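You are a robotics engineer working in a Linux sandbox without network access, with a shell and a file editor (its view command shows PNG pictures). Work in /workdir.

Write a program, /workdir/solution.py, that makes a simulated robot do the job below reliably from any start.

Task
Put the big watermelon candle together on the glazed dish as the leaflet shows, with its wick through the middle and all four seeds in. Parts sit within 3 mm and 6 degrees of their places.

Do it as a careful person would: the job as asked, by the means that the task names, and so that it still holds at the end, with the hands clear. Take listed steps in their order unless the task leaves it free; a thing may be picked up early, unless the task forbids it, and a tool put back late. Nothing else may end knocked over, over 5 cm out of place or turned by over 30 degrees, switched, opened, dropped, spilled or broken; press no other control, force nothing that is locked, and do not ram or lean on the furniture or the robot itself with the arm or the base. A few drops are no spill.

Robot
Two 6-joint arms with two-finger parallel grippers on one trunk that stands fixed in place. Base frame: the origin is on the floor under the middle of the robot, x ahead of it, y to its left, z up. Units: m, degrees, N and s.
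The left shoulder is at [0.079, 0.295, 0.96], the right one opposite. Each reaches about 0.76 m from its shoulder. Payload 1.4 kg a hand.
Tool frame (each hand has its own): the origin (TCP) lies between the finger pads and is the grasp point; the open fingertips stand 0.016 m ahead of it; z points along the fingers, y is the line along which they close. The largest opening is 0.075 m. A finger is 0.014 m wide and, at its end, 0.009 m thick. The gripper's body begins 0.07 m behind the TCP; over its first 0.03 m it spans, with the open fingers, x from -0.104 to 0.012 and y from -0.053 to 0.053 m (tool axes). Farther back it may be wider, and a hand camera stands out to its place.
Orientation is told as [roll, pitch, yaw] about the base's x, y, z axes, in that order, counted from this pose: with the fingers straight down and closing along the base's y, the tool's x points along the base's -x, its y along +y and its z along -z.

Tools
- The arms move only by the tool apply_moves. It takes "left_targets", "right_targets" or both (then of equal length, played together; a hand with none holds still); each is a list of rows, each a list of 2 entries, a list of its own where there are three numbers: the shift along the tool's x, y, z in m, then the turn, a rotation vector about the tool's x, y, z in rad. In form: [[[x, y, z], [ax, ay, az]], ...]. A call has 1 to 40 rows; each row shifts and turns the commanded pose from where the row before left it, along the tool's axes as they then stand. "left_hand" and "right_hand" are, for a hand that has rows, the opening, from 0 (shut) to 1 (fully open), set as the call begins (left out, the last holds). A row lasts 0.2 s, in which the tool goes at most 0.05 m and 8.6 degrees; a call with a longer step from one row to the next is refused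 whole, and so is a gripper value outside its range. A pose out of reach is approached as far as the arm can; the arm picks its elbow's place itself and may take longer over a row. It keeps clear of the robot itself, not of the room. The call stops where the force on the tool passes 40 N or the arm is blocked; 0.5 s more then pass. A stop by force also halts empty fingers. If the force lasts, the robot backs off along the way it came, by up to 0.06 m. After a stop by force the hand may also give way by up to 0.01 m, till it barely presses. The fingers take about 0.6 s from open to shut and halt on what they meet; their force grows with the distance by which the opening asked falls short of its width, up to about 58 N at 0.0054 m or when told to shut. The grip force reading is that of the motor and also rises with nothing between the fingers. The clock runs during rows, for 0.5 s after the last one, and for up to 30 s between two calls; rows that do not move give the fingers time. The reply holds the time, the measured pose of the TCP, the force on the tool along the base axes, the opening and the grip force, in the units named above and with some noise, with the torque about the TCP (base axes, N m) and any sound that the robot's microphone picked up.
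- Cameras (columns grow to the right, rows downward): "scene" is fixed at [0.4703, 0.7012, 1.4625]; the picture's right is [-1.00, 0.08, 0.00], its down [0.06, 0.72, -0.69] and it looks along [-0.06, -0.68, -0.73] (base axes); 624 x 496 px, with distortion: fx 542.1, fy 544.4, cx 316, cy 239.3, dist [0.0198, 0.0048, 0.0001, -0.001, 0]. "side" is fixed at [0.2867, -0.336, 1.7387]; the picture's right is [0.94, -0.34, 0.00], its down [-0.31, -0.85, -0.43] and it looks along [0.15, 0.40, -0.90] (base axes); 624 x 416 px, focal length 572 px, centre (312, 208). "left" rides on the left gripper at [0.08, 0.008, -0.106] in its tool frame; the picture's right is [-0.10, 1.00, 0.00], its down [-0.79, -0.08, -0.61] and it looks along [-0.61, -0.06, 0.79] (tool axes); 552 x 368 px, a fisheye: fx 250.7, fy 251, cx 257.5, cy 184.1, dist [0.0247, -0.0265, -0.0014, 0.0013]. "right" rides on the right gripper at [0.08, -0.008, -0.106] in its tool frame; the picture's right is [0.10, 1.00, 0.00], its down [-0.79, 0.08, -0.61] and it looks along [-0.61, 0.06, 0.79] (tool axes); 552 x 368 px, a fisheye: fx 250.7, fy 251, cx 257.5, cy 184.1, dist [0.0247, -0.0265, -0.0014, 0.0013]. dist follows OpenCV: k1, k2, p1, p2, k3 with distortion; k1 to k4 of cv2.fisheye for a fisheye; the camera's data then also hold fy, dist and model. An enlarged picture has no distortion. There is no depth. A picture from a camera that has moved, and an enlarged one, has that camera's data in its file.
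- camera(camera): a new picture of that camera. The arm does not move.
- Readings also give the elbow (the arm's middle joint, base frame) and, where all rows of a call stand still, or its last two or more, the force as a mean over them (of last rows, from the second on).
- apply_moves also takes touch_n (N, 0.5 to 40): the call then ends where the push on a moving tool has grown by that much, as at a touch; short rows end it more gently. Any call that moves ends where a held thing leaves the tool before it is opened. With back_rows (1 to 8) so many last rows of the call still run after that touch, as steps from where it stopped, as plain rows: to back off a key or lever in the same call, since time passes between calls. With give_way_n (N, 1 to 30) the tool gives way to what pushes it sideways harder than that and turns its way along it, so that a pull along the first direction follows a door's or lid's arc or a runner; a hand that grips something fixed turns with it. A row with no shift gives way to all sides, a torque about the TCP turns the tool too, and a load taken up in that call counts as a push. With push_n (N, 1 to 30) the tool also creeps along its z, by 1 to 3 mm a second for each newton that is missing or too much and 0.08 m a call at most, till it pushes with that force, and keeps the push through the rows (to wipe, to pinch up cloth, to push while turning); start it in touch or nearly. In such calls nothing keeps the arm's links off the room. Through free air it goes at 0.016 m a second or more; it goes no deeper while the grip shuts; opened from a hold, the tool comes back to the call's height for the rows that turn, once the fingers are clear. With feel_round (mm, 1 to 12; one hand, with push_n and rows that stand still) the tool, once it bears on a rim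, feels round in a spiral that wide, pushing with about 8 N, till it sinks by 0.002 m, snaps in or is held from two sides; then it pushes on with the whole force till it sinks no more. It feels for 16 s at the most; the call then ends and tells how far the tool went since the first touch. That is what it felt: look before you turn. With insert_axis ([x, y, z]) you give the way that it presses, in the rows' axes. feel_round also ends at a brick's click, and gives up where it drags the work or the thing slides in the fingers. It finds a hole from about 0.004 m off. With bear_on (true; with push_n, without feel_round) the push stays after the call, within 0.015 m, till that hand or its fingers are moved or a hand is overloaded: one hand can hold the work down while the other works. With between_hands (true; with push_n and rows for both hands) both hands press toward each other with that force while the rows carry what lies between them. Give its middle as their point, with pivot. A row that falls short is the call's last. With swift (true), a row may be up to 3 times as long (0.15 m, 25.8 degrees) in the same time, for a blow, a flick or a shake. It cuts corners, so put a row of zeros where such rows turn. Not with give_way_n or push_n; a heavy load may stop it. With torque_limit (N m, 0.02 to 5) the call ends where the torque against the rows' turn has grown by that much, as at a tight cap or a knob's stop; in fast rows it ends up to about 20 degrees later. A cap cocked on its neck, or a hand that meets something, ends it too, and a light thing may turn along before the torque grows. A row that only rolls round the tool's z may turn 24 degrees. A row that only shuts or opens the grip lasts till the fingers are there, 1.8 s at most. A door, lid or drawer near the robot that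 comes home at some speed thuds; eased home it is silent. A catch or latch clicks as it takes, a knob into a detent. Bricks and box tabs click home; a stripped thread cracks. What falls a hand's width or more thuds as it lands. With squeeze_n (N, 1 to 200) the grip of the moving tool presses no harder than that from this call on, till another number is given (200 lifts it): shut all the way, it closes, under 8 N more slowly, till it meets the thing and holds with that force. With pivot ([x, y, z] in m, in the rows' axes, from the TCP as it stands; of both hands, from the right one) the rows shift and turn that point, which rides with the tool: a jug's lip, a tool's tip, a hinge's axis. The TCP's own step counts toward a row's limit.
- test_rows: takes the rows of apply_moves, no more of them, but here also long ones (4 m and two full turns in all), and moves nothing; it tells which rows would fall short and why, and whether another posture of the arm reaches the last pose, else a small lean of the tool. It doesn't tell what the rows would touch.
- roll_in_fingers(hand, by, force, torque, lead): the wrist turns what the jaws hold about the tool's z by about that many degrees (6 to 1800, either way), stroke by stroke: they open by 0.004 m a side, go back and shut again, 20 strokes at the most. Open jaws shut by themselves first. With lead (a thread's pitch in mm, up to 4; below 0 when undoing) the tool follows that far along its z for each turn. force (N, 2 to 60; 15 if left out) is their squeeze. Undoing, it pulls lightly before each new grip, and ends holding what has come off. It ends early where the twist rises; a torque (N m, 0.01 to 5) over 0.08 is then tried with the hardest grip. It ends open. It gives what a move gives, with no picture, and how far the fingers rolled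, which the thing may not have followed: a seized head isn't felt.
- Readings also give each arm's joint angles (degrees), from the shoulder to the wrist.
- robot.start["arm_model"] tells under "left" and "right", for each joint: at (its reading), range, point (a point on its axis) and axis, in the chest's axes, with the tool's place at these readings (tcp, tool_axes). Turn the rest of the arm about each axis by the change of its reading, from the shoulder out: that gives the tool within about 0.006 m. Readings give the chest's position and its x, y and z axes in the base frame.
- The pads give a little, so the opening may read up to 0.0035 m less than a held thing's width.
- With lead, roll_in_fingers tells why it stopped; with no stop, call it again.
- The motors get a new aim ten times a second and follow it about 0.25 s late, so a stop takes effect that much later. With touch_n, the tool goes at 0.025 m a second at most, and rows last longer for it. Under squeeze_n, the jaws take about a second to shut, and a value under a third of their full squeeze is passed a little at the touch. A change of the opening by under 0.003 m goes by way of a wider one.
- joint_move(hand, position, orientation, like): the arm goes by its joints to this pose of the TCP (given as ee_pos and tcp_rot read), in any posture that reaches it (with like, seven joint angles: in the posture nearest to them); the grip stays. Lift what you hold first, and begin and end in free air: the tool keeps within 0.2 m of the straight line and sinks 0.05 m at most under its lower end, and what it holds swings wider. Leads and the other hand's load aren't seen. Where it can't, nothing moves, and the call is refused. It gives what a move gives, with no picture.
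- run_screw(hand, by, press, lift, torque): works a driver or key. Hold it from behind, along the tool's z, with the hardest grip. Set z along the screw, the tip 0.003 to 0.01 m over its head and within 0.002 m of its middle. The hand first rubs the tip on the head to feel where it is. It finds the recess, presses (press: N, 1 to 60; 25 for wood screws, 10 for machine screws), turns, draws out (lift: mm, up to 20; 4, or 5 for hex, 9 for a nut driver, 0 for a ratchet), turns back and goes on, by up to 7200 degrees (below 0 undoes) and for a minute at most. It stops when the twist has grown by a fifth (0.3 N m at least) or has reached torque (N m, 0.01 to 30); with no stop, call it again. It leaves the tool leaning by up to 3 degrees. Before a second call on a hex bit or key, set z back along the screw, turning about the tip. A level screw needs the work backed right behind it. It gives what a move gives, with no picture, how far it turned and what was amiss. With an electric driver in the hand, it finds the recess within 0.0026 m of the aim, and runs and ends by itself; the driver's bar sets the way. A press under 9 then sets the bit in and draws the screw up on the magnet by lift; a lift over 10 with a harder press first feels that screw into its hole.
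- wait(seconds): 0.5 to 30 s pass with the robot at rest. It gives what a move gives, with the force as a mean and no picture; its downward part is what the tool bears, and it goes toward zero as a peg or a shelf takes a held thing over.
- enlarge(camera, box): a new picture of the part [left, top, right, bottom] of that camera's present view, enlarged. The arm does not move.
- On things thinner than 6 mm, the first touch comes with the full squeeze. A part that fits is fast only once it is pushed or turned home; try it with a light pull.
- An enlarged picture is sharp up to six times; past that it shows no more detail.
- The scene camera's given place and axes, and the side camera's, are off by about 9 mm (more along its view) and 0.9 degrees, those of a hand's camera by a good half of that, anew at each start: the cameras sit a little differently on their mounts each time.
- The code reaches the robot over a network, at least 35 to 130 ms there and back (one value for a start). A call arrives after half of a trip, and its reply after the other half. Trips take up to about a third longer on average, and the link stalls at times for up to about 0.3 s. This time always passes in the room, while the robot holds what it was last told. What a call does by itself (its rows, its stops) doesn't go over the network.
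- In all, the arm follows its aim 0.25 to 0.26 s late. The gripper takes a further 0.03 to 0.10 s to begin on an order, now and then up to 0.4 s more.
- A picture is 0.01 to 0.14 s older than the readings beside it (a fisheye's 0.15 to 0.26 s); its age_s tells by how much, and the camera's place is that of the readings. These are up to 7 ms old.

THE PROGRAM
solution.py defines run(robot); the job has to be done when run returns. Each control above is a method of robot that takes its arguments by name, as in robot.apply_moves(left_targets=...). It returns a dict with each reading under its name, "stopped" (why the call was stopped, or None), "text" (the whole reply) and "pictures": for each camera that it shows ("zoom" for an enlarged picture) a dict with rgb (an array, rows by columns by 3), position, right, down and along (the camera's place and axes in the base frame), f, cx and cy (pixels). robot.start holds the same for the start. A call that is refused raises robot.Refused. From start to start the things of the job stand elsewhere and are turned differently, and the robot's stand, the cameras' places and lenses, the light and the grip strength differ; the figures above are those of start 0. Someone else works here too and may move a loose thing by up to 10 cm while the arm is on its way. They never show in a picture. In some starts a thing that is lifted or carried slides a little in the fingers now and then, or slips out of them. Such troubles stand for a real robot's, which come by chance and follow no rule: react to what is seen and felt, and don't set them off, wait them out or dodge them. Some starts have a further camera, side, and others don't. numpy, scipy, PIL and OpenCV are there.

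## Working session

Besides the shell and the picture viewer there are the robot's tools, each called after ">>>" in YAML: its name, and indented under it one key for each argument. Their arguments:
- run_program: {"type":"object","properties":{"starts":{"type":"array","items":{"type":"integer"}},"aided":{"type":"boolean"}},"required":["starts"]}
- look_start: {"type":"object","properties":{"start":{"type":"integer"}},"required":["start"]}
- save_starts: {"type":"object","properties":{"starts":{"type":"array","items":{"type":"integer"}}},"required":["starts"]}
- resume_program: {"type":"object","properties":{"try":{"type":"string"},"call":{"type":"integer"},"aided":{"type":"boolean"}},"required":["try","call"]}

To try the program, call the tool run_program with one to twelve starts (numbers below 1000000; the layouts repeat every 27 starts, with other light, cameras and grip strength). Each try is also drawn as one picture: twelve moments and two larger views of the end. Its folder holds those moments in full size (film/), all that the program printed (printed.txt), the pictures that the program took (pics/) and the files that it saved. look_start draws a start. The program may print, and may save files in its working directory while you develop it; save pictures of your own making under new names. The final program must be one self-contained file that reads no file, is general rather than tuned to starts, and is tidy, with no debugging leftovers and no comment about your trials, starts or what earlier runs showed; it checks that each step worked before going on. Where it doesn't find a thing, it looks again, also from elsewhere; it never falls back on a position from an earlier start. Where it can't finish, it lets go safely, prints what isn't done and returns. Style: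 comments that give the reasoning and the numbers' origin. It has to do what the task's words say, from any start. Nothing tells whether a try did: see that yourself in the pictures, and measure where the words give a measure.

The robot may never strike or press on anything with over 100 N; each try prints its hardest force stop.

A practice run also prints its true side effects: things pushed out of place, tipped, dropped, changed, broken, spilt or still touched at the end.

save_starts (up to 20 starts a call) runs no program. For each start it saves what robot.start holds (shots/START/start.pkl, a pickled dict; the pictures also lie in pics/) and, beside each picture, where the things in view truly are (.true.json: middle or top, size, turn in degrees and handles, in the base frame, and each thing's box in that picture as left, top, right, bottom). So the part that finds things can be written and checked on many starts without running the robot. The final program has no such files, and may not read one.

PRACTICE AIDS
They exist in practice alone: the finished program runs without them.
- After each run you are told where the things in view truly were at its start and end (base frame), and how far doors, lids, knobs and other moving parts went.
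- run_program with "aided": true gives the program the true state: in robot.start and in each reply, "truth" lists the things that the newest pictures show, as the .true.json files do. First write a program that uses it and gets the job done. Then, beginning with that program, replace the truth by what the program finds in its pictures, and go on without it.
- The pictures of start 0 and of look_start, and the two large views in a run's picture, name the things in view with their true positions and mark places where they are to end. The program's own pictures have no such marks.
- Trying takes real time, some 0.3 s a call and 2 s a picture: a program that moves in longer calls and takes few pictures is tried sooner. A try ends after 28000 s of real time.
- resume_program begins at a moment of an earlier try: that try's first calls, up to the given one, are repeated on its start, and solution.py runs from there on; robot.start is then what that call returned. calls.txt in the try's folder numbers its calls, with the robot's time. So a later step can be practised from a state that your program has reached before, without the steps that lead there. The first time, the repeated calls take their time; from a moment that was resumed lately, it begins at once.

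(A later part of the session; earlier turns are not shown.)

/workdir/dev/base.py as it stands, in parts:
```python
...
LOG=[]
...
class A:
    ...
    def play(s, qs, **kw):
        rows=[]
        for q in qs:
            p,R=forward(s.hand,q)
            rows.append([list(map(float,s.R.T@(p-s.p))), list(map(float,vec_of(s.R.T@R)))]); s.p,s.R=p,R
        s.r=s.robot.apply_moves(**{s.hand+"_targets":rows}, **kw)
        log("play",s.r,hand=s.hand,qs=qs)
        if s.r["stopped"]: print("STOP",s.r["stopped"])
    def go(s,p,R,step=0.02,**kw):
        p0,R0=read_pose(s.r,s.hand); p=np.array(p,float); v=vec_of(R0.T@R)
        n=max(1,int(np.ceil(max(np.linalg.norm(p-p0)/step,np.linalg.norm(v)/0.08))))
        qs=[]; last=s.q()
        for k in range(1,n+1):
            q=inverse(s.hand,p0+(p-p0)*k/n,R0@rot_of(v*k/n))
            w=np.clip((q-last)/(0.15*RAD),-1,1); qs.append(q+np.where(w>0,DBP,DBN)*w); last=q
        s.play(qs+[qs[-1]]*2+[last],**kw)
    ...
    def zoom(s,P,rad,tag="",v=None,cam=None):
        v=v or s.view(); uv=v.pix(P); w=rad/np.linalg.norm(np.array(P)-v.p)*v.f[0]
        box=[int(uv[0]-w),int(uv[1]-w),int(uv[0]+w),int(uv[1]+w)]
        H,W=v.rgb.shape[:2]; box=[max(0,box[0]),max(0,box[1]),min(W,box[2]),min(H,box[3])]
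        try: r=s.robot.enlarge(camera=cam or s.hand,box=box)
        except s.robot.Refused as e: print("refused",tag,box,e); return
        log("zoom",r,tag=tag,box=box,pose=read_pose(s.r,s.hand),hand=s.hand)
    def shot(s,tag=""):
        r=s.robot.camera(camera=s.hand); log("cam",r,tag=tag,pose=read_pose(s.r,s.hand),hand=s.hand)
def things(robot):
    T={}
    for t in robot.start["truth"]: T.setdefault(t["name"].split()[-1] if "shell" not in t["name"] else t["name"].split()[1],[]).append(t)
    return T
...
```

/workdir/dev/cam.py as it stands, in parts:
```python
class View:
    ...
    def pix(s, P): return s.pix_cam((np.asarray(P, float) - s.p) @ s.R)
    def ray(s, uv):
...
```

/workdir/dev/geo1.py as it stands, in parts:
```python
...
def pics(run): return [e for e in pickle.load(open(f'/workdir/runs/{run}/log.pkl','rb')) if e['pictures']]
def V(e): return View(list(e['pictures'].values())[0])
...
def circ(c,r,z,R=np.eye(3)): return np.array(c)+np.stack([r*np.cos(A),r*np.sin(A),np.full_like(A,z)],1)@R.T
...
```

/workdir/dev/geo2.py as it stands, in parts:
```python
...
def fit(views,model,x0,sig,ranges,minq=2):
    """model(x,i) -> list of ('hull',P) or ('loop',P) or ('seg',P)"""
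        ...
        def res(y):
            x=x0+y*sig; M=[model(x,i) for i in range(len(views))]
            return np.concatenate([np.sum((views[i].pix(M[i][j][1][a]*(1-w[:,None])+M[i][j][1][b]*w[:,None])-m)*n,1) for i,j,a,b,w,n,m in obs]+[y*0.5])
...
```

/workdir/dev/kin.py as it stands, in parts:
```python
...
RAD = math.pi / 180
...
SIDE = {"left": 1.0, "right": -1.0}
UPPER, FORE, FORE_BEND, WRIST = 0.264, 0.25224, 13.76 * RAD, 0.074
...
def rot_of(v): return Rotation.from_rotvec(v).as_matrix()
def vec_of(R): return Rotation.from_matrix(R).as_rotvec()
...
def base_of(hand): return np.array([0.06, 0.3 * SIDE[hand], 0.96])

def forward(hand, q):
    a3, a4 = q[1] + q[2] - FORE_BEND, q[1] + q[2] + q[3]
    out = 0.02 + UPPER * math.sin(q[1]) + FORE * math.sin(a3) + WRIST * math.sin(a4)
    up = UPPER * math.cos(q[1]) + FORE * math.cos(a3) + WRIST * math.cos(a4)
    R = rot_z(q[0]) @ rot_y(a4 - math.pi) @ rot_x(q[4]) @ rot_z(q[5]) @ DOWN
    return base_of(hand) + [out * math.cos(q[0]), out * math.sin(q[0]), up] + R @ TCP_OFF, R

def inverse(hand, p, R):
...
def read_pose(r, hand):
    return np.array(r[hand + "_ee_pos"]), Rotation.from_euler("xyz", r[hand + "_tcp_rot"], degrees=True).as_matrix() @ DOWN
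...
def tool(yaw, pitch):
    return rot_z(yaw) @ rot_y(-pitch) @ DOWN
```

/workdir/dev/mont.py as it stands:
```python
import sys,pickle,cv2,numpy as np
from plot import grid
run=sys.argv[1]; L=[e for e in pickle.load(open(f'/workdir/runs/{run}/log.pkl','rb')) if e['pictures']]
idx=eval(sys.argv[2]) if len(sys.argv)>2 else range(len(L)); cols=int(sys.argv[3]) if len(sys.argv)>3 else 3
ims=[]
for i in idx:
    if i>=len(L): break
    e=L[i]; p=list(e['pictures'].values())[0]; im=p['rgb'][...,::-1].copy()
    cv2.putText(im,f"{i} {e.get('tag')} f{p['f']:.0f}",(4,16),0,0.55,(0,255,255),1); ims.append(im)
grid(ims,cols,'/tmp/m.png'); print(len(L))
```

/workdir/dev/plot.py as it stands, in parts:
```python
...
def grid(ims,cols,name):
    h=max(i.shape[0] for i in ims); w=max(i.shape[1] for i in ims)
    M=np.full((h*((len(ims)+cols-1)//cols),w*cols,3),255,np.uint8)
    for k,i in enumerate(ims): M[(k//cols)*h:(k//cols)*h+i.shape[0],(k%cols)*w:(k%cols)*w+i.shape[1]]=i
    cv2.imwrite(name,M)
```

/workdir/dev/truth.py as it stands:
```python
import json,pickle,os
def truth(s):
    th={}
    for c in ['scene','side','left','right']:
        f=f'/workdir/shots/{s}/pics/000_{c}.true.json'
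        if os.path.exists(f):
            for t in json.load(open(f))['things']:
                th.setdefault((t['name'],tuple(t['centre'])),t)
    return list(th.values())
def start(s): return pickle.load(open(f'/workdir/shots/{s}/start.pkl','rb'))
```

View /tmp/m.png

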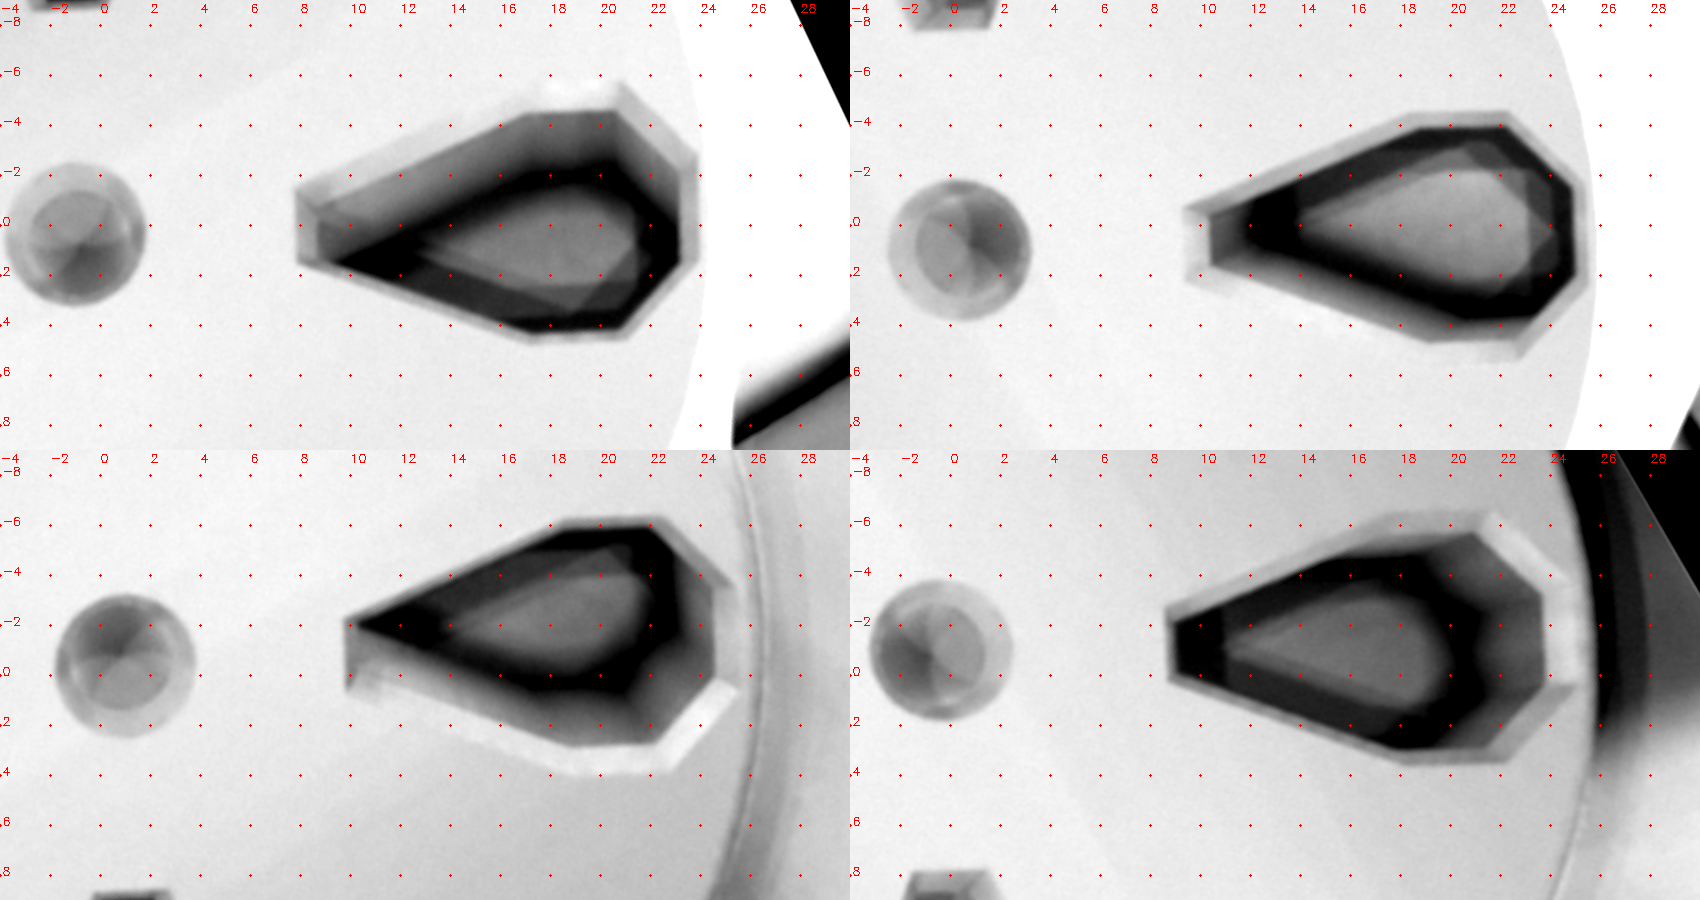

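```bash
cd /workdir/dev && cat > exp4.py <<'EOF'
def main(robot):
    T=things(robot); D=np.array(T["dish"][0]["centre"])
    arms={h:A(robot,h) for h in ("left","right")}
    rng=np.random.default_rng(3)
    for h in arms: arms[h].go([0.25,0.48*SIDE[h],0.97],tool(0,0))
    for h,a in arms.items():
        n=0
        while n<22:
            p=D+[rng.uniform(-.1,.16),rng.uniform(-.05,.25)*SIDE[h],rng.uniform(.11,.19)]
            az=math.atan2(*(p-base_of(h))[1::-1])
            R=tool(az+rng.uniform(-75,75)*RAD,rng.uniform(-5,30)*RAD)
            q=inverse(h,p,R)
            if q is None or q[2]<30*RAD or abs(q[3])>80*RAD or abs(p[1])>.3: continue
            c=p+R@a.cp; d=(D-c)@(R@a.cR); d/=np.linalg.norm(d)
            if d[2]<0.6 or abs(d[1])>.45 or d[1]>0.05 and abs(d[0])<.6: continue
            a.go(p,R); a.shot("cal"); n+=1
            if n%8==1:
                for k in range(2):
                    dq=np.array([1,1,-1,1,1,1])*(2*k-1)*3*RAD
                    a.go(*forward(h,q+dq)); a.go(p,R); a.shot("cal")
        a.go([0.25,0.48*SIDE[h],0.97],tool(0,0))
    b=arms["right"]
    for t in sorted(T["seed"],key=lambda t:np.hypot(t["centre"][0]-.06,t["centre"][1]+.3))[:2]:
        S=np.array(t["centre"]); az=math.atan2(*(S-base_of("right"))[1::-1])
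        b.go(S+[0,0,0.12],tool(az,15*RAD))
        for yaw,pitch in ((-50,10),(0,20),(50,10)):
            b.go(S+[0,0,0.04],tool(az+yaw*RAD,pitch*RAD)); b.zoom(S,.025,"seed"); LOG[-1]["truth"]=b.r["truth"]
        b.go(S+[0,0,0.12],tool(az,15*RAD))
    b.go([0.4,-0.15,0.86],tool(0,0))
    for w in (1,0.3,0.0):
        b.play([b.q()]*5,right_hand=w); b.zoom(read_pose(b.r,"right")[0],.022+.035*w,"tips %.4f"%b.r["right_gripper_width"])
    b.go([0.25,-0.48,0.97],tool(0,0))
    a=arms["left"]; S=np.array(T["wick"][0]["centre"]); az=math.atan2(*(S-base_of("left"))[1::-1])
    a.go(S+[0,0,0.17],tool(az,15*RAD)); a.go(S+[0,0,0.06],tool(az,15*RAD)); a.zoom(S,.05,"wick")
EOF
cat kin.py cam.py base.py exp4.py > ../solution.py
```

```text
(no output)
```

>>> run_program:
  starts: [4,17,20]
  aided: true

```text
start 4: the program ran to its end; ended at 277 s after 155 calls; force stops 0; side effects: none; picture: runs/007_start4/film.png
truly, at the start (base frame, m): wax rind shell middle [0.539, 0.325, 0.761], turned -54.0 degrees; wax pith shell middle [0.368, 0.327, 0.763], turned 36.0 degrees; short wick middle [0.323, 0.229, 0.773], turned 36.0 degrees; wax melon heart middle [0.543, 0.181, 0.766], turned 119.0 degrees; wax seed middle [0.564, 0.116, 0.747], turned -78.0 degrees; wax seed middle [0.5, -0.028, 0.747], turned -173.0 degrees; wax seed middle [0.332, -0.149, 0.747], turned -127.0 degrees; wax seed middle [0.419, -0.217, 0.747], turned 6.0 degrees; glazed candle dish middle [0.385, 0.08, 0.749], turned -90.0 degrees; melon board middle [0.435, 0.08, 0.737], turned -90.0 degrees
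truly, at the end (base frame, m): wax rind shell middle [0.539, 0.325, 0.761], turned -54.0 degrees; wax pith shell middle [0.368, 0.327, 0.763], turned 36.0 degrees; short wick middle [0.323, 0.229, 0.773], turned 36.0 degrees; wax melon heart middle [0.543, 0.181, 0.766], turned 119.0 degrees; wax seed middle [0.564, 0.116, 0.747], turned -78.0 degrees; wax seed middle [0.5, -0.028, 0.747], turned -173.0 degrees; wax seed middle [0.332, -0.149, 0.747], turned -127.0 degrees; wax seed middle [0.419, -0.217, 0.747], turned 6.0 degrees; glazed candle dish middle [0.385, 0.08, 0.749], turned -90.0 degrees; melon board middle [0.435, 0.08, 0.737], turned -90.0 degrees; melon leaflet middle [0.72, 0.08, 0.863], turned -90.0 degrees

start 17: the program crashed; ended at 253 s after 152 calls; force stops 0; side effects: none; picture: runs/007_start17/film.png
truly, at the start (base frame, m): wax rind shell middle [0.517, 0.178, 0.761], turned -171.0 degrees; wax pith shell middle [0.502, 0.3, 0.763], turned -34.0 degrees; short wick middle [0.593, -0.024, 0.773], turned 119.0 degrees; wax melon heart middle [0.37, -0.133, 0.766], turned 16.0 degrees; wax seed middle [0.618, 0.092, 0.747], turned 117.0 degrees; wax seed middle [0.512, -0.187, 0.747], turned -115.0 degrees; wax seed middle [0.405, -0.239, 0.747], turned -97.0 degrees; wax seed middle [0.429, -0.287, 0.747], turned 27.0 degrees; glazed candle dish middle [0.435, 0.03, 0.749], turned -90.0 degrees; melon board middle [0.485, 0.03, 0.737], turned -90.0 degrees
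truly, at the end (base frame, m): wax rind shell middle [0.517, 0.178, 0.761], turned -171.0 degrees; wax pith shell middle [0.502, 0.3, 0.763], turned -34.0 degrees; short wick middle [0.593, -0.024, 0.773], turned 119.0 degrees; wax melon heart middle [0.37, -0.133, 0.766], turned 16.0 degrees; wax seed middle [0.618, 0.092, 0.747], turned 117.0 degrees; wax seed middle [0.512, -0.187, 0.747], turned -115.0 degrees; wax seed middle [0.405, -0.239, 0.747], turned -97.0 degrees; wax seed middle [0.429, -0.287, 0.747], turned 27.0 degrees
Traceback (most recent call last):
  File "solution.py", line 139, in run
    try: main(robot)
         ~~~~^^^^^^^
  File "solution.py", line 174, in main
    a.go(S+[0,0,0.17],tool(az,15*RAD)); a.go(S+[0,0,0.06],tool(az,15*RAD)); a.zoom(S,.05,"wick")
    ~~~~^^^^^^^^^^^^^^^^^^^^^^^^^^^^^^
  File "solution.py", line 121, in go
    w=np.clip((q-last)/(0.15*RAD),-1,1); qs.append(q+np.where(w>0,DBP,DBN)*w); last=q
               ~^~~~~
TypeError: unsupported operand type(s) for -: 'NoneType' and 'float'

start 20: the program crashed; ended at 259 s after 152 calls; force stops 0; side effects: none; picture: runs/007_start20/film.png
truly, at the start (base frame, m): wax rind shell middle [0.564, 0.225, 0.761], turned -11.0 degrees; wax pith shell middle [0.337, 0.244, 0.763], turned -59.0 degrees; short wick middle [0.54, 0.051, 0.773], turned 169.0 degrees; wax melon heart middle [0.591, -0.231, 0.766], turned -106.0 degrees; wax seed middle [0.558, 0.001, 0.747], turned 180.0 degrees; wax seed middle [0.481, -0.192, 0.747], turned 40.0 degrees; wax seed middle [0.346, -0.214, 0.747], turned 2.0 degrees; wax seed middle [0.357, -0.276, 0.747], turned 12.0 degrees; glazed candle dish middle [0.435, 0.03, 0.749], turned -90.0 degrees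; melon board middle [0.485, 0.03, 0.737], turned -90.0 degrees
truly, at the end (base frame, m): wax rind shell middle [0.564, 0.225, 0.761], turned -11.0 degrees; wax pith shell middle [0.337, 0.244, 0.763], turned -59.0 degrees; short wick middle [0.54, 0.051, 0.773], turned 169.0 degrees; wax melon heart middle [0.591, -0.231, 0.766], turned -106.0 degrees; wax seed middle [0.558, 0.001, 0.747], turned 180.0 degrees; wax seed middle [0.481, -0.192, 0.747], turned 40.0 degrees; wax seed middle [0.346, -0.214, 0.747], turned 2.0 degrees; wax seed middle [0.357, -0.276, 0.747], turned 12.0 degrees
Traceback (most recent call last):
  File "solution.py", line 139, in run
    try: main(robot)
         ~~~~^^^^^^^
  File "solution.py", line 174, in main
    a.go(S+[0,0,0.17],tool(az,15*RAD)); a.go(S+[0,0,0.06],tool(az,15*RAD)); a.zoom(S,.05,"wick")
    ~~~~^^^^^^^^^^^^^^^^^^^^^^^^^^^^^^
  File "solution.py", line 121, in go
    w=np.clip((q-last)/(0.15*RAD),-1,1); qs.append(q+np.where(w>0,DBP,DBN)*w); last=q
               ~^~~~~
TypeError: unsupported operand type(s) for -: 'NoneType' and 'float'
```

```bash
cd /workdir/dev && python3 mont.py 007_start4 "[0,5,30,56,57,58,59,60,61,62,63,64,65]" 4; python3 -c "
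import cv2; im=cv2.imread('/tmp/m.png'); cv2.imwrite('/tmp/m.png',cv2.resize(im,None,fx=.75,fy=.75,interpolation=cv2.INTER_AREA))"; awk '{print $2-p, $0; p=$2}' ../runs/007_start4/calls.txt | sort -n | tail -5
```

```text
66
5.6 2 9.1 s apply_moves
5.9 128 220.8 s apply_moves
5.9 66 112.7 s apply_moves
6.1 88 150.9 s apply_moves
6.4 17 39.1 s apply_moves
```

View /tmp/m.png

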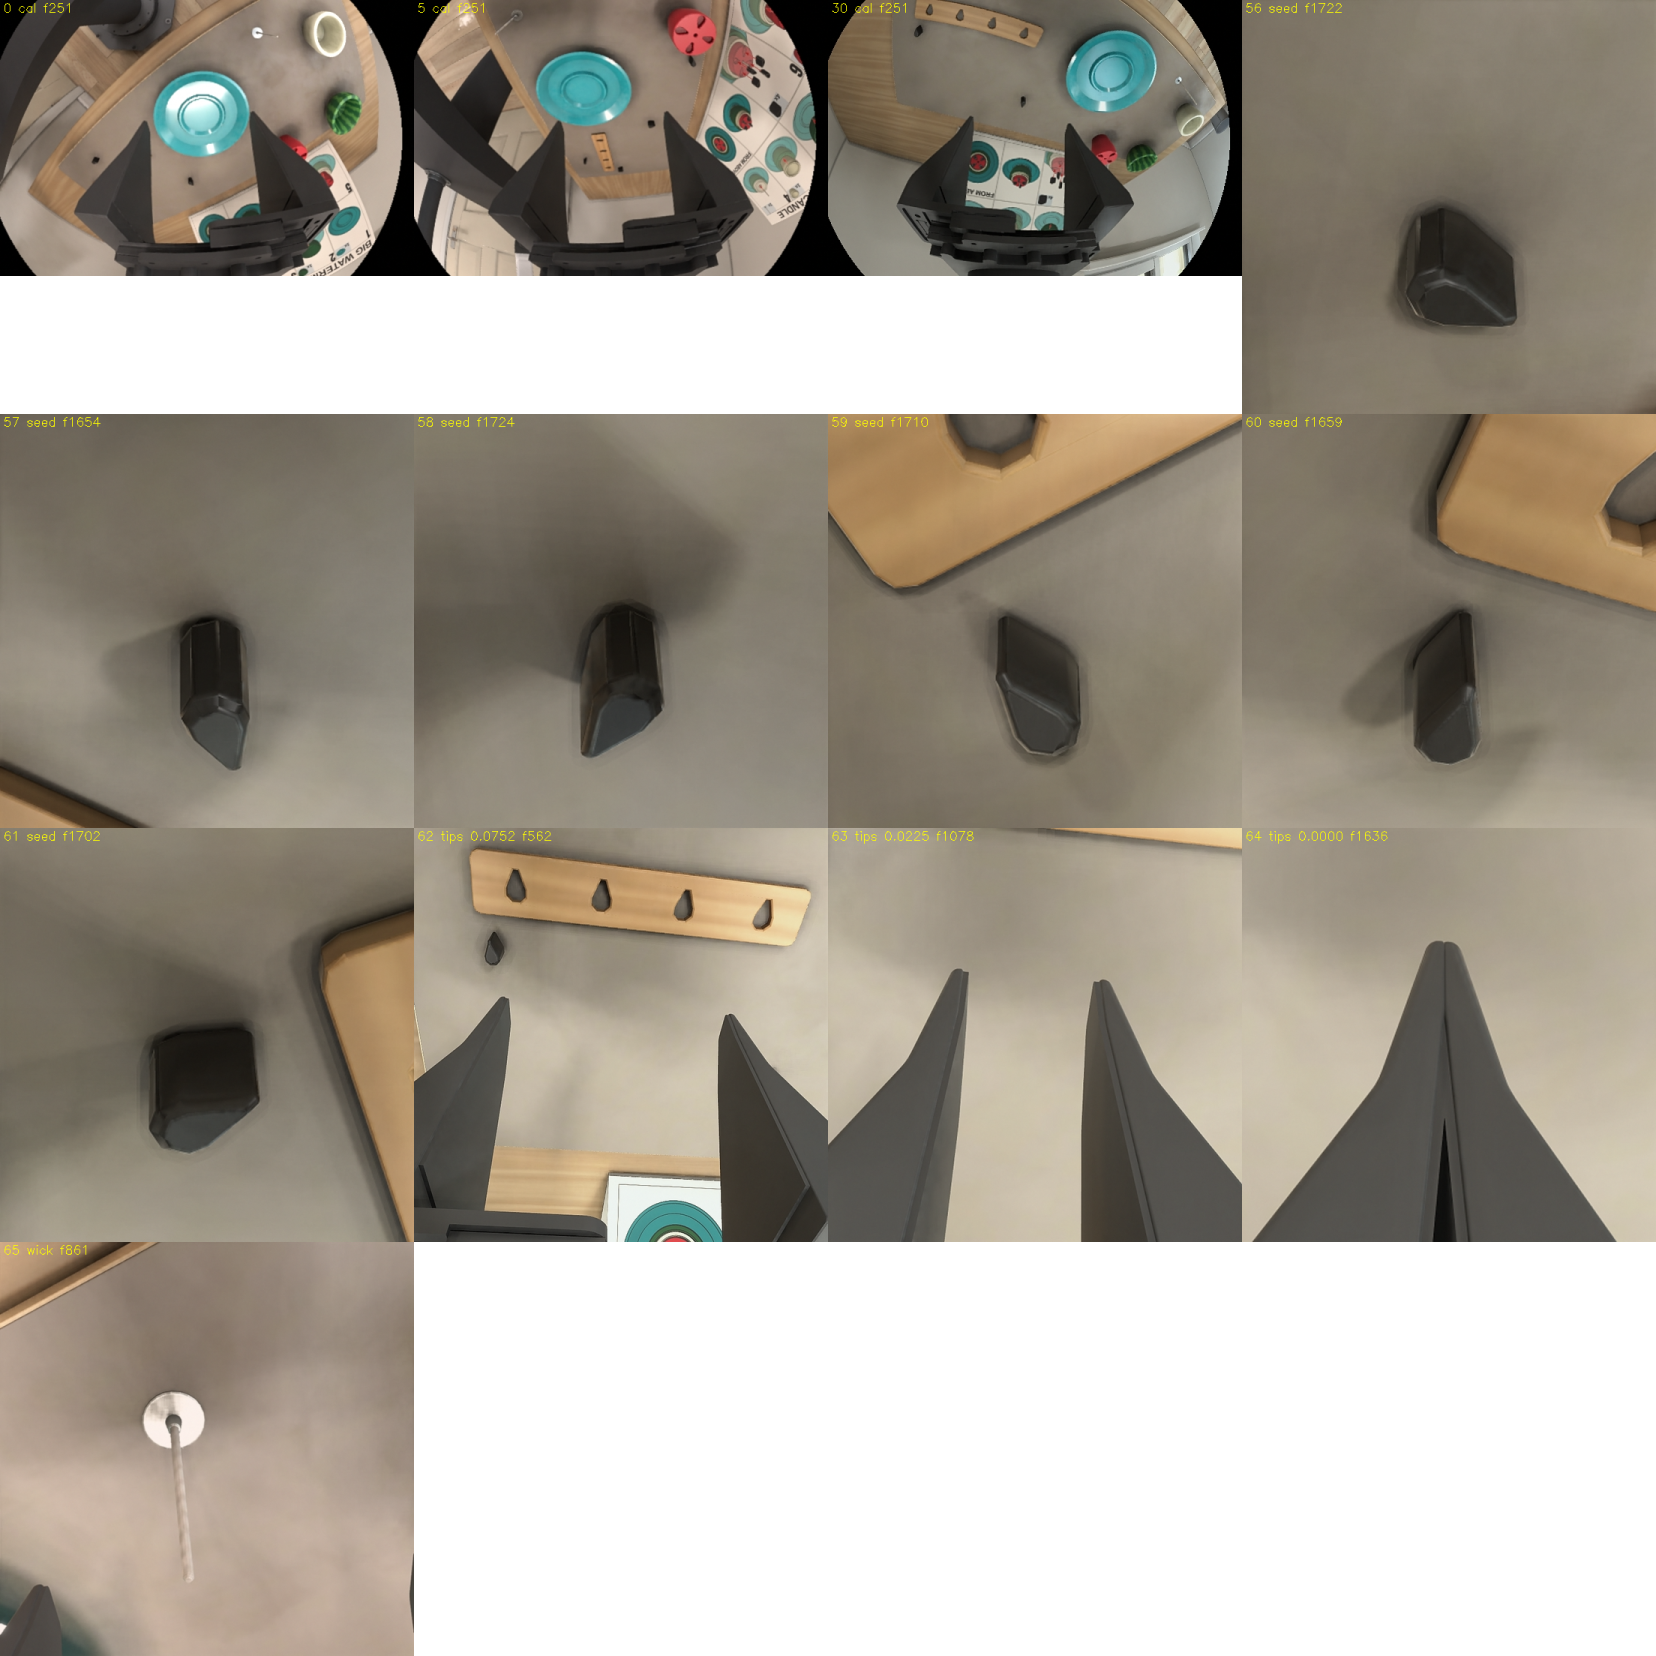

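```bash
cd /workdir/dev && cat > cal1.py <<'EOF'
from geo2 import *
import io,contextlib,copy
np.set_printoptions(precision=2,suppress=True,linewidth=200)
from truth import truth
def seg(a,b,n): return np.linspace(a,b,n)
def world(D,g):
    x,y=D; c=np.array([x,y,.739]); M=[('hull',np.concatenate([circ(c,.078,g[0]/1e3),circ(c,.075,.021)]))]
    x0,x1,y0,y1=x-.105+g[1]/1e3,x+.205-g[1]/1e3,y-.35+g[1]/1e3,y+.35-g[1]/1e3; z=.739;e=.02
    M+=[('seg',seg([x0,y0+e,z],[x0,y1-e,z],100)),('seg',seg([x1,y0+e,z],[x1,y1-e,z],100)),('seg',seg([x0+e,y0,z],[x1-e,y0,z],50)),('seg',seg([x0+e,y1,z],[x1-e,y1,z],50))]
    rx,ry,a,b=x+g[2]/1e3,y+g[3]/1e3,g[4]/1e3,g[5]/1e3
    M+=[('hull',np.array([[rx+i*(a-k*.003),ry+j*(b-(1-k)*.003),zz] for i in(-1,1) for j in (-1,1) for k in (0,1) for zz in (.739,.7435)]))]
    return M
def moved(M,v,x):
    R=rot_of(x[3:6]); return [(k,(P-v.p-x[:3])@R+v.p) for k,P in M]   # camera moved by x -> world seen from the nominal camera
out={}
for run,s in (('007_start4',4),('007_start17',17),('007_start20',20)):
    D=[t for t in truth(s) if 'dish' in t['name']][0]['centre'][:2]
    L=[e for e in pics(run) if e['tag']=='cal']; res=[]; ims=[]
    g=np.array([19.5,0.5,0,-210,15,85.])
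    for e in L:
        v=V(e); M=world(D,g)
        rgb=v.rgb.astype(int); m=((rgb[...,2]-rgb[...,0]>25)&(rgb[...,1]-rgb[...,0]>25)).astype(np.uint8)
        n,lab,st,ce=cv2.connectedComponentsWithStats(m); u0=v.pix([*D,.755]); k=1+np.argmax([st[i,4]*(np.linalg.norm(ce[i]-u0)<45) for i in range(1,n)])
        a,b=v.ray(u0),v.ray(ce[k]+.5); x=np.r_[0,0,0,np.cross(b,a)]
        with contextlib.redirect_stdout(io.StringIO()):
            x,_=fit([v],lambda x,i:moved(M[:1],v,x),x,[.005]*3+[.03]*3,[10,6,4,3],minq=4)
            x,_=fit([v],lambda x,i:moved(M[:5],v,x),x,[.005]*3+[.03]*3,[14,10,6,4,3,2],minq=2)
        f=io.StringIO()
        with contextlib.redirect_stdout(f):
            x,im=fit([v],lambda x,i:moved(M[:5],v,x),x,[.01]*3+[.05]*3,[3,2,2],minq=2)
        res.append(dict(hand=e['hand'],pose=e['pose'],p=v.p,R=v.R,x=x,D=D,q=f.getvalue().split()[-1])); ims+=im
    out[s]=res
    print(s); print(np.array([np.r_[r['x'][:3]*1e3,r['x'][3:]/RAD,float(r['q'])] for r in res])[[0,1,2,3,4,5,10,11,12,28,29,30,31,32,33]])
    if s==4: grid([cv2.resize(i,None,fx=.75,fy=.75,interpolation=cv2.INTER_AREA) for i in ims[::10]],3,'/tmp/m.png')
pickle.dump(out,open('cal1.pkl','wb'))
EOF
time python3 cal1.py
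```

```text
4
[[ 11.    -0.94  -7.25   4.63  -0.12  -4.19   0.23]
 [ 10.92  -0.84  -7.26   4.76  -0.08  -4.05   0.21]
 [ 10.18  -0.94  -7.66   4.84  -0.22  -4.16   0.21]
 [  7.62   0.9   -8.58   4.33   1.4   -4.35   0.15]
 [ 13.94  -1.66   0.53   4.82   4.9    0.34   0.57]
 [  5.09  -9.55  -0.93   4.22   0.77  -3.57   0.2 ]
 [ 10.36  -2.9   -3.67   4.09   1.38  -4.17   0.14]
 [ 10.05  -2.01  -3.72   4.08   1.52  -4.02   0.18]
 [  9.84  -3.18  -3.74   4.08   1.53  -4.34   0.17]
 [ -0.79 -10.43   3.39   0.07   3.36   2.22   0.18]
 [ -0.59 -10.4    3.66  -0.     3.37   2.17   0.17]
 [ -0.58 -10.15   3.43   0.03   3.43   2.26   0.17]
 [ -0.42  -9.71   5.01   0.7    3.35   2.04   0.19]
 [-14.67   4.05  -1.52  -1.27   0.59   0.88   0.48]
 [  3.5   -8.69   7.59   1.     3.6    1.63   0.31]]
17
[[  2.48  -1.95  -5.39   0.54   0.22  -0.69   0.28]
 [  2.95  -2.17  -4.9    0.48   0.31  -0.76   0.24]
 [  2.12  -2.32  -4.87   0.53   0.31  -0.97   0.23]
 [  1.5   -0.34  -4.46   0.27   0.03  -1.01   0.16]
 [  1.1   -0.42  -3.28   0.48   0.33  -0.84   0.17]
 [  3.61  -5.77   0.51   0.73   0.94  -0.97   0.31]
 [  2.13  -1.85  -3.47   0.18   0.4   -0.96   0.19]
 [  2.64  -0.77  -2.6    0.17   0.64  -0.89   0.24]
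 [  1.64  -2.5   -3.25   0.23   0.49  -1.03   0.22]
 [ -3.38  -4.35  -3.3   -0.6   -0.82   1.14   0.21]
 [ -3.07  -4.47  -3.32  -0.65  -0.81   1.05   0.23]
 [ -3.06  -4.64  -3.44  -0.63  -0.75   1.06   0.22]
 [ -2.8   -4.22  -4.1   -0.35  -0.87   1.13   0.24]
 [  0.22  -4.25  -0.99  -0.7   -0.92   1.05   0.29]
 [ 10.28 -10.95 -16.05   3.26   1.84  -0.33   0.49]]
20
[[  5.06  -3.98  -9.71   0.28  -2.38  -3.31   0.19]
 [  4.68  -4.82  -9.64   0.43  -2.33  -3.52   0.21]
 [  4.64  -4.74  -9.39   0.48  -2.31  -3.5    0.19]
 [  2.12   1.19  -7.89   1.1   -2.23  -3.64   0.2 ]
 [  4.97  -0.55  -4.05   1.89  -2.08  -2.93   0.13]
 [  7.81  -3.86  -1.86   1.72  -2.06  -2.89   0.16]
 [  4.87  -2.9   -6.02   0.65  -1.86  -3.72   0.18]
 [  4.67  -2.03  -6.13   0.6   -1.79  -3.55   0.19]
 [  4.71  -2.6   -6.5    0.6   -1.81  -3.73   0.17]
 [-12.99   6.45   2.2    0.45  -3.49  -1.83   0.2 ]
 [-13.37   7.35   2.03   0.45  -3.58  -1.75   0.19]
 [-13.34   6.96   2.18   0.43  -3.52  -1.84   0.18]
 [ 15.58  -1.27  15.86   0.83   2.07  -1.34   0.36]
 [-14.17   2.78   2.85   0.56  -3.46  -1.67   0.11]
 [  7.75  17.77  13.32  -2.68  -0.44   0.69   0.53]]
real	1m48.280s
user	1m48.240s
sys	0m1.059s
```

View /tmp/m.png

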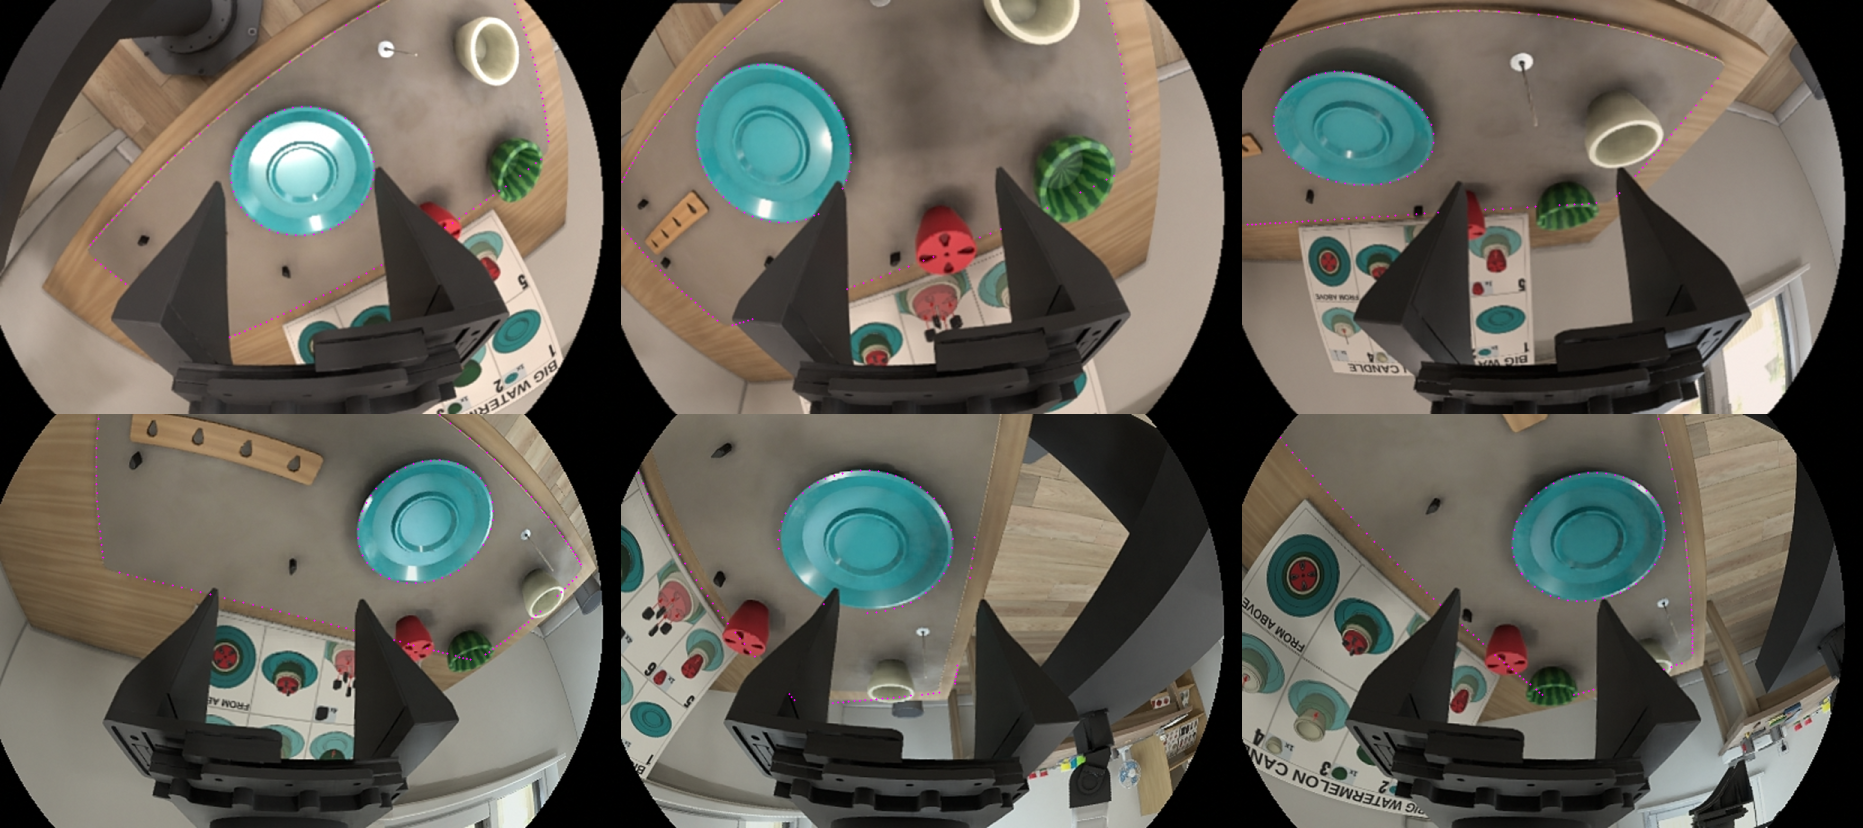

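```bash
cd /workdir/dev && cat > cal2.py <<'EOF'
import pickle,numpy as np
from kin import *
from scipy.optimize import least_squares
np.set_printoptions(precision=2,suppress=True,linewidth=200)
out=pickle.load(open('cal1.pkl','rb'))
def lever(h,q):
    a3,a4=q[1]+q[2]-FORE_BEND,q[1]+q[2]+q[3]
    return np.array([math.sin(q[1]),math.sin(a3),math.sin(a4)])
groups={'off':(6,.03),'camp':(3,.005),'camr':(3,.01),'sag':(4,.01),'basep':(3,.004),'baser':(2,.01),'gain':(6,.02),'link':(3,.002),'axes':(6,.01)}
def pred(h,r,P,cp,cR):
    q=r['q6'].copy(); l=lever(h,q)
    q+=P['off']+P['gain']*(q-[0,.5,1.4,1,0,0])
    s=P['sag']; t3=.15*l[2]; t2=.35*l[1]+t3; t1=.6*l[0]+t2
    q[1]+=s[0]*t1;q[2]+=s[1]*t2;q[3]+=s[2]*l[2]; q[4]+=s[3]*q[4]
    p,R=forward(h,q)
    a3=q[1]+q[2]-FORE_BEND; rad=np.array([math.cos(q[0]),math.sin(q[0]),0]);z=np.array([0,0,1.])
    p=p+P['link'][0]*(math.sin(q[1])*rad+math.cos(q[1])*z)+P['link'][1]*(math.sin(a3)*rad+math.cos(a3)*z)+P['link'][2]*np.cross(z,rad)
    B=rot_of([*P['baser'],0]); b=base_of(h)
    p=b+B@(p-b)+P['basep']; R=B@R
    return p+R@(cp+P['camp']), R@rot_of(P['camr'])@cR
import sys
for use in (['off','camp','camr'],['off','camp','camr','sag'],['off','camp','camr','basep'],['off','camp','camr','basep','baser'],['off','camp','camr','gain'],['off','camp','camr','sag','basep','baser','gain','link']):
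  print(use)
  for s,res in out.items():
    for h in ('left','right'):
        E=[r for r in res if r['hand']==h and float(r['q'])<0.27]
        cp=np.mean([r['pose'][1].T@(r['p']-r['pose'][0]) for r in E],0); cR=Rotation.from_matrix([r['pose'][1].T@r['R'] for r in E]).mean().as_matrix()
        for r in E:
            Rt=r['R']@cR.T; r['q6']=inverse(h,r['p']-Rt@cp,Rt)
        def unpack(y):
            P={};k=0
            for g,(n,sg) in groups.items():
                if g in use: P[g]=y[k:k+n]*sg;k+=n
                else: P[g]=np.zeros(n)
            return P
        def err(y):
            P=unpack(y); o=[]
            for r in E:
                p,R=pred(h,r,P,cp,cR); x=r['x']; w=vec_of(rot_of(x[3:])@r['R']@R.T); lev=r['pose'][0]-r['p']
                o.append(np.r_[(r['p']+x[:3]-p+np.cross(w,lev))*1e3,w/RAD])
            return np.array(o)
        n=sum(groups[g][0] for g in use)
        f=least_squares(lambda y:np.r_[(err(y)/[.6,.6,.6,.12,.12,.12]).ravel(),y],np.zeros(n),loss='soft_l1')
        P=unpack(f.x); e=err(f.x)
        print(' ',s,h[0],len(E),'mad',1.48*np.median(np.abs(e),0),' '.join(f"{g}{(P[g]*(1e3 if g in('camp','basep','link') else 1/RAD if g!='gain' else 100)).round(1)}" for g in use if len(use)<5 and (g not in ('off','camp','camr') or len(use)==3) or len(use)>5 and g in('sag','gain','basep')))
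EOF
time python3 cal2.py
```

```text
['off', 'camp', 'camr']
  4 l 21 mad [1.39 3.03 4.13 0.19 0.22 0.12] off[-0.8  2.  -1.7  2.5  3.7 -3.1] camp[-7.8 -4.3  7.4] camr[-0.  -0.2  0.3]
  4 r 13 mad [0.96 0.97 0.47 0.09 0.12 0.15] off[-1.3  0.9 -1.7  2.7  2.4  2.9] camp[3.2 0.2 1.4] camr[-0.2  0.6 -0.2]
  17 l 20 mad [0.42 0.6  1.28 0.14 0.13 0.09] off[-0.1  0.3  0.6 -0.4  0.6 -0.7] camp[-2.8 -2.1 -0.1] camr[0.6 0.1 0.1]
  17 r 18 mad [0.8  1.   1.09 0.06 0.15 0.15] off[ 0.1 -0.3  0.3 -0.4 -0.7  1.2] camp[ 3.  -1.8  2.4] camr[-0.2 -0.1 -0.1]
  20 l 24 mad [1.   0.92 1.24 0.21 0.15 0.18] off[-0.8 -0.   0.8 -1.4  1.7 -2.6] camp[-4.6 -3.3  2.1] camr[ 0.2 -0.8  0.3]
  20 r 14 mad [1.61 1.22 2.21 0.05 0.31 0.13] off[ 0.9 -2.8  3.4 -3.6 -1.4 -2.1] camp[ 4.7  1.4 -4.7] camr[ 0.5 -0.3  0.1]
['off', 'camp', 'camr', 'sag']
  4 l 21 mad [1.31 2.92 2.37 0.17 0.22 0.11] sag[-2.4  4.7 -1.3 -0.2]
  4 r 13 mad [1.18 0.96 0.54 0.09 0.06 0.15] sag[-0.   0.   0.7 -0.1]
  17 l 20 mad [0.39 0.6  1.07 0.12 0.11 0.09] sag[-0.3  0.3 -0.  -0.2]
  17 r 18 mad [0.72 1.03 1.08 0.08 0.15 0.18] sag[ 0.   0.2 -0.  -0.5]
  20 l 24 mad [0.97 0.91 1.32 0.24 0.13 0.18] sag[ 0.2 -0.   0.4 -0. ]
  20 r 14 mad [1.42 1.2  1.   0.07 0.19 0.14] sag[ 2.   0.1  0.4 -0.5]
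['off', 'camp', 'camr', 'basep']
  4 l 21 mad [0.51 0.59 1.43 0.25 0.24 0.11] basep[13.2 -2.8 -5.2]
  4 r 13 mad [0.97 0.35 0.5  0.07 0.12 0.16] basep[ 6.1 -1.3 -2.4]
  17 l 20 mad [0.26 0.59 1.29 0.13 0.13 0.09] basep[ 1.  -1.2 -1.5]
  17 r 18 mad [0.66 0.55 0.91 0.12 0.14 0.17] basep[ -1.6   3.5 -12.2]
  20 l 24 mad [0.52 0.86 1.12 0.14 0.16 0.2 ] basep[-3.  -4.2 -1.6]
  20 r 14 mad [0.85 0.77 0.85 0.06 0.22 0.14] basep[-13.9  -1.5  -3.5]
['off', 'camp', 'camr', 'basep', 'baser']
  4 l 21 mad [0.78 0.37 0.62 0.11 0.23 0.19] 
  4 r 13 mad [1.01 0.36 0.38 0.07 0.13 0.16] 
  17 l 20 mad [0.27 0.5  0.77 0.07 0.15 0.15] 
  17 r 18 mad [0.71 0.76 0.81 0.15 0.16 0.14] 
  20 l 24 mad [0.68 0.69 0.69 0.06 0.2  0.2 ] 
  20 r 14 mad [0.93 0.74 0.97 0.07 0.2  0.15] 
['off', 'camp', 'camr', 'gain']
  4 l 21 mad [1.33 1.3  2.   0.16 0.19 0.22] gain[-2.  -1.4  2.3  4.5 -0.9 -0.5]
  4 r 13 mad [0.97 0.73 0.58 0.09 0.09 0.2 ] gain[-1.  -0.5 -0.6 -1.2 -0.7  0.1]
  17 l 20 mad [0.45 0.51 1.23 0.11 0.14 0.09] gain[-0.3 -0.9 -0.5  0.  -0.1 -0.2]
  17 r 18 mad [0.87 0.94 1.2  0.07 0.17 0.18] gain[-0.3 -1.5 -0.9  0.4 -1.1  0.1]
  20 l 24 mad [0.71 0.92 1.54 0.18 0.15 0.2 ] gain[-0.4 -1.1 -1.2 -1.1  0.4 -0.4]
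  20 r 14 mad [0.57 0.81 0.6  0.12 0.2  0.12] gain[ 0.9 -1.6 -3.2 -1.9 -1.2 -0.3]
['off', 'camp', 'camr', 'sag', 'basep', 'baser', 'gain', 'link']
  4 l 21 mad [0.55 0.33 0.52 0.07 0.12 0.11] sag[-0.   0.   0.4 -0.1] basep[12.  -2.3 -3.8] gain[-0.2 -0.1 -0.3 -0.6 -0.7 -0.3]
  4 r 13 mad [0.78 0.37 0.3  0.05 0.09 0.19] sag[-0.1  0.   0.6 -0.1] basep[ 7.2 -1.2 -4.2] gain[-0.1 -0.  -0.8 -1.8 -1.2  0.2]
  17 l 20 mad [0.31 0.57 0.77 0.07 0.14 0.17] sag[ 0.   0.1  0.1 -0.1] basep[ 1.1 -0.8 -0.5] gain[ 0.  -0.4 -0.6 -0.3 -0.5 -0.2]
  17 r 18 mad [0.71 0.84 0.61 0.07 0.14 0.17] sag[-0.2  0.1 -0.1 -0.1] basep[-3.9  2.1 -6.3] gain[-0.5 -0.4 -0.5  0.3 -1.   0.1]
  20 l 24 mad [0.45 0.85 0.62 0.05 0.11 0.14] sag[-0.1  0.1  0.3 -0.1] basep[-3.  -3.8 -2.5] gain[-0.2  0.  -1.  -1.5 -0.8 -0.3]
  20 r 14 mad [0.73 0.62 0.72 0.08 0.16 0.15] sag[-0.2  0.   0.1 -0.1] basep[-8.5 -0.6 -1.8] gain[-0.  -0.1 -0.9 -0.7 -0.5 -0.2]
real	1m24.091s
user	1m24.067s
sys	0m0.112s
```

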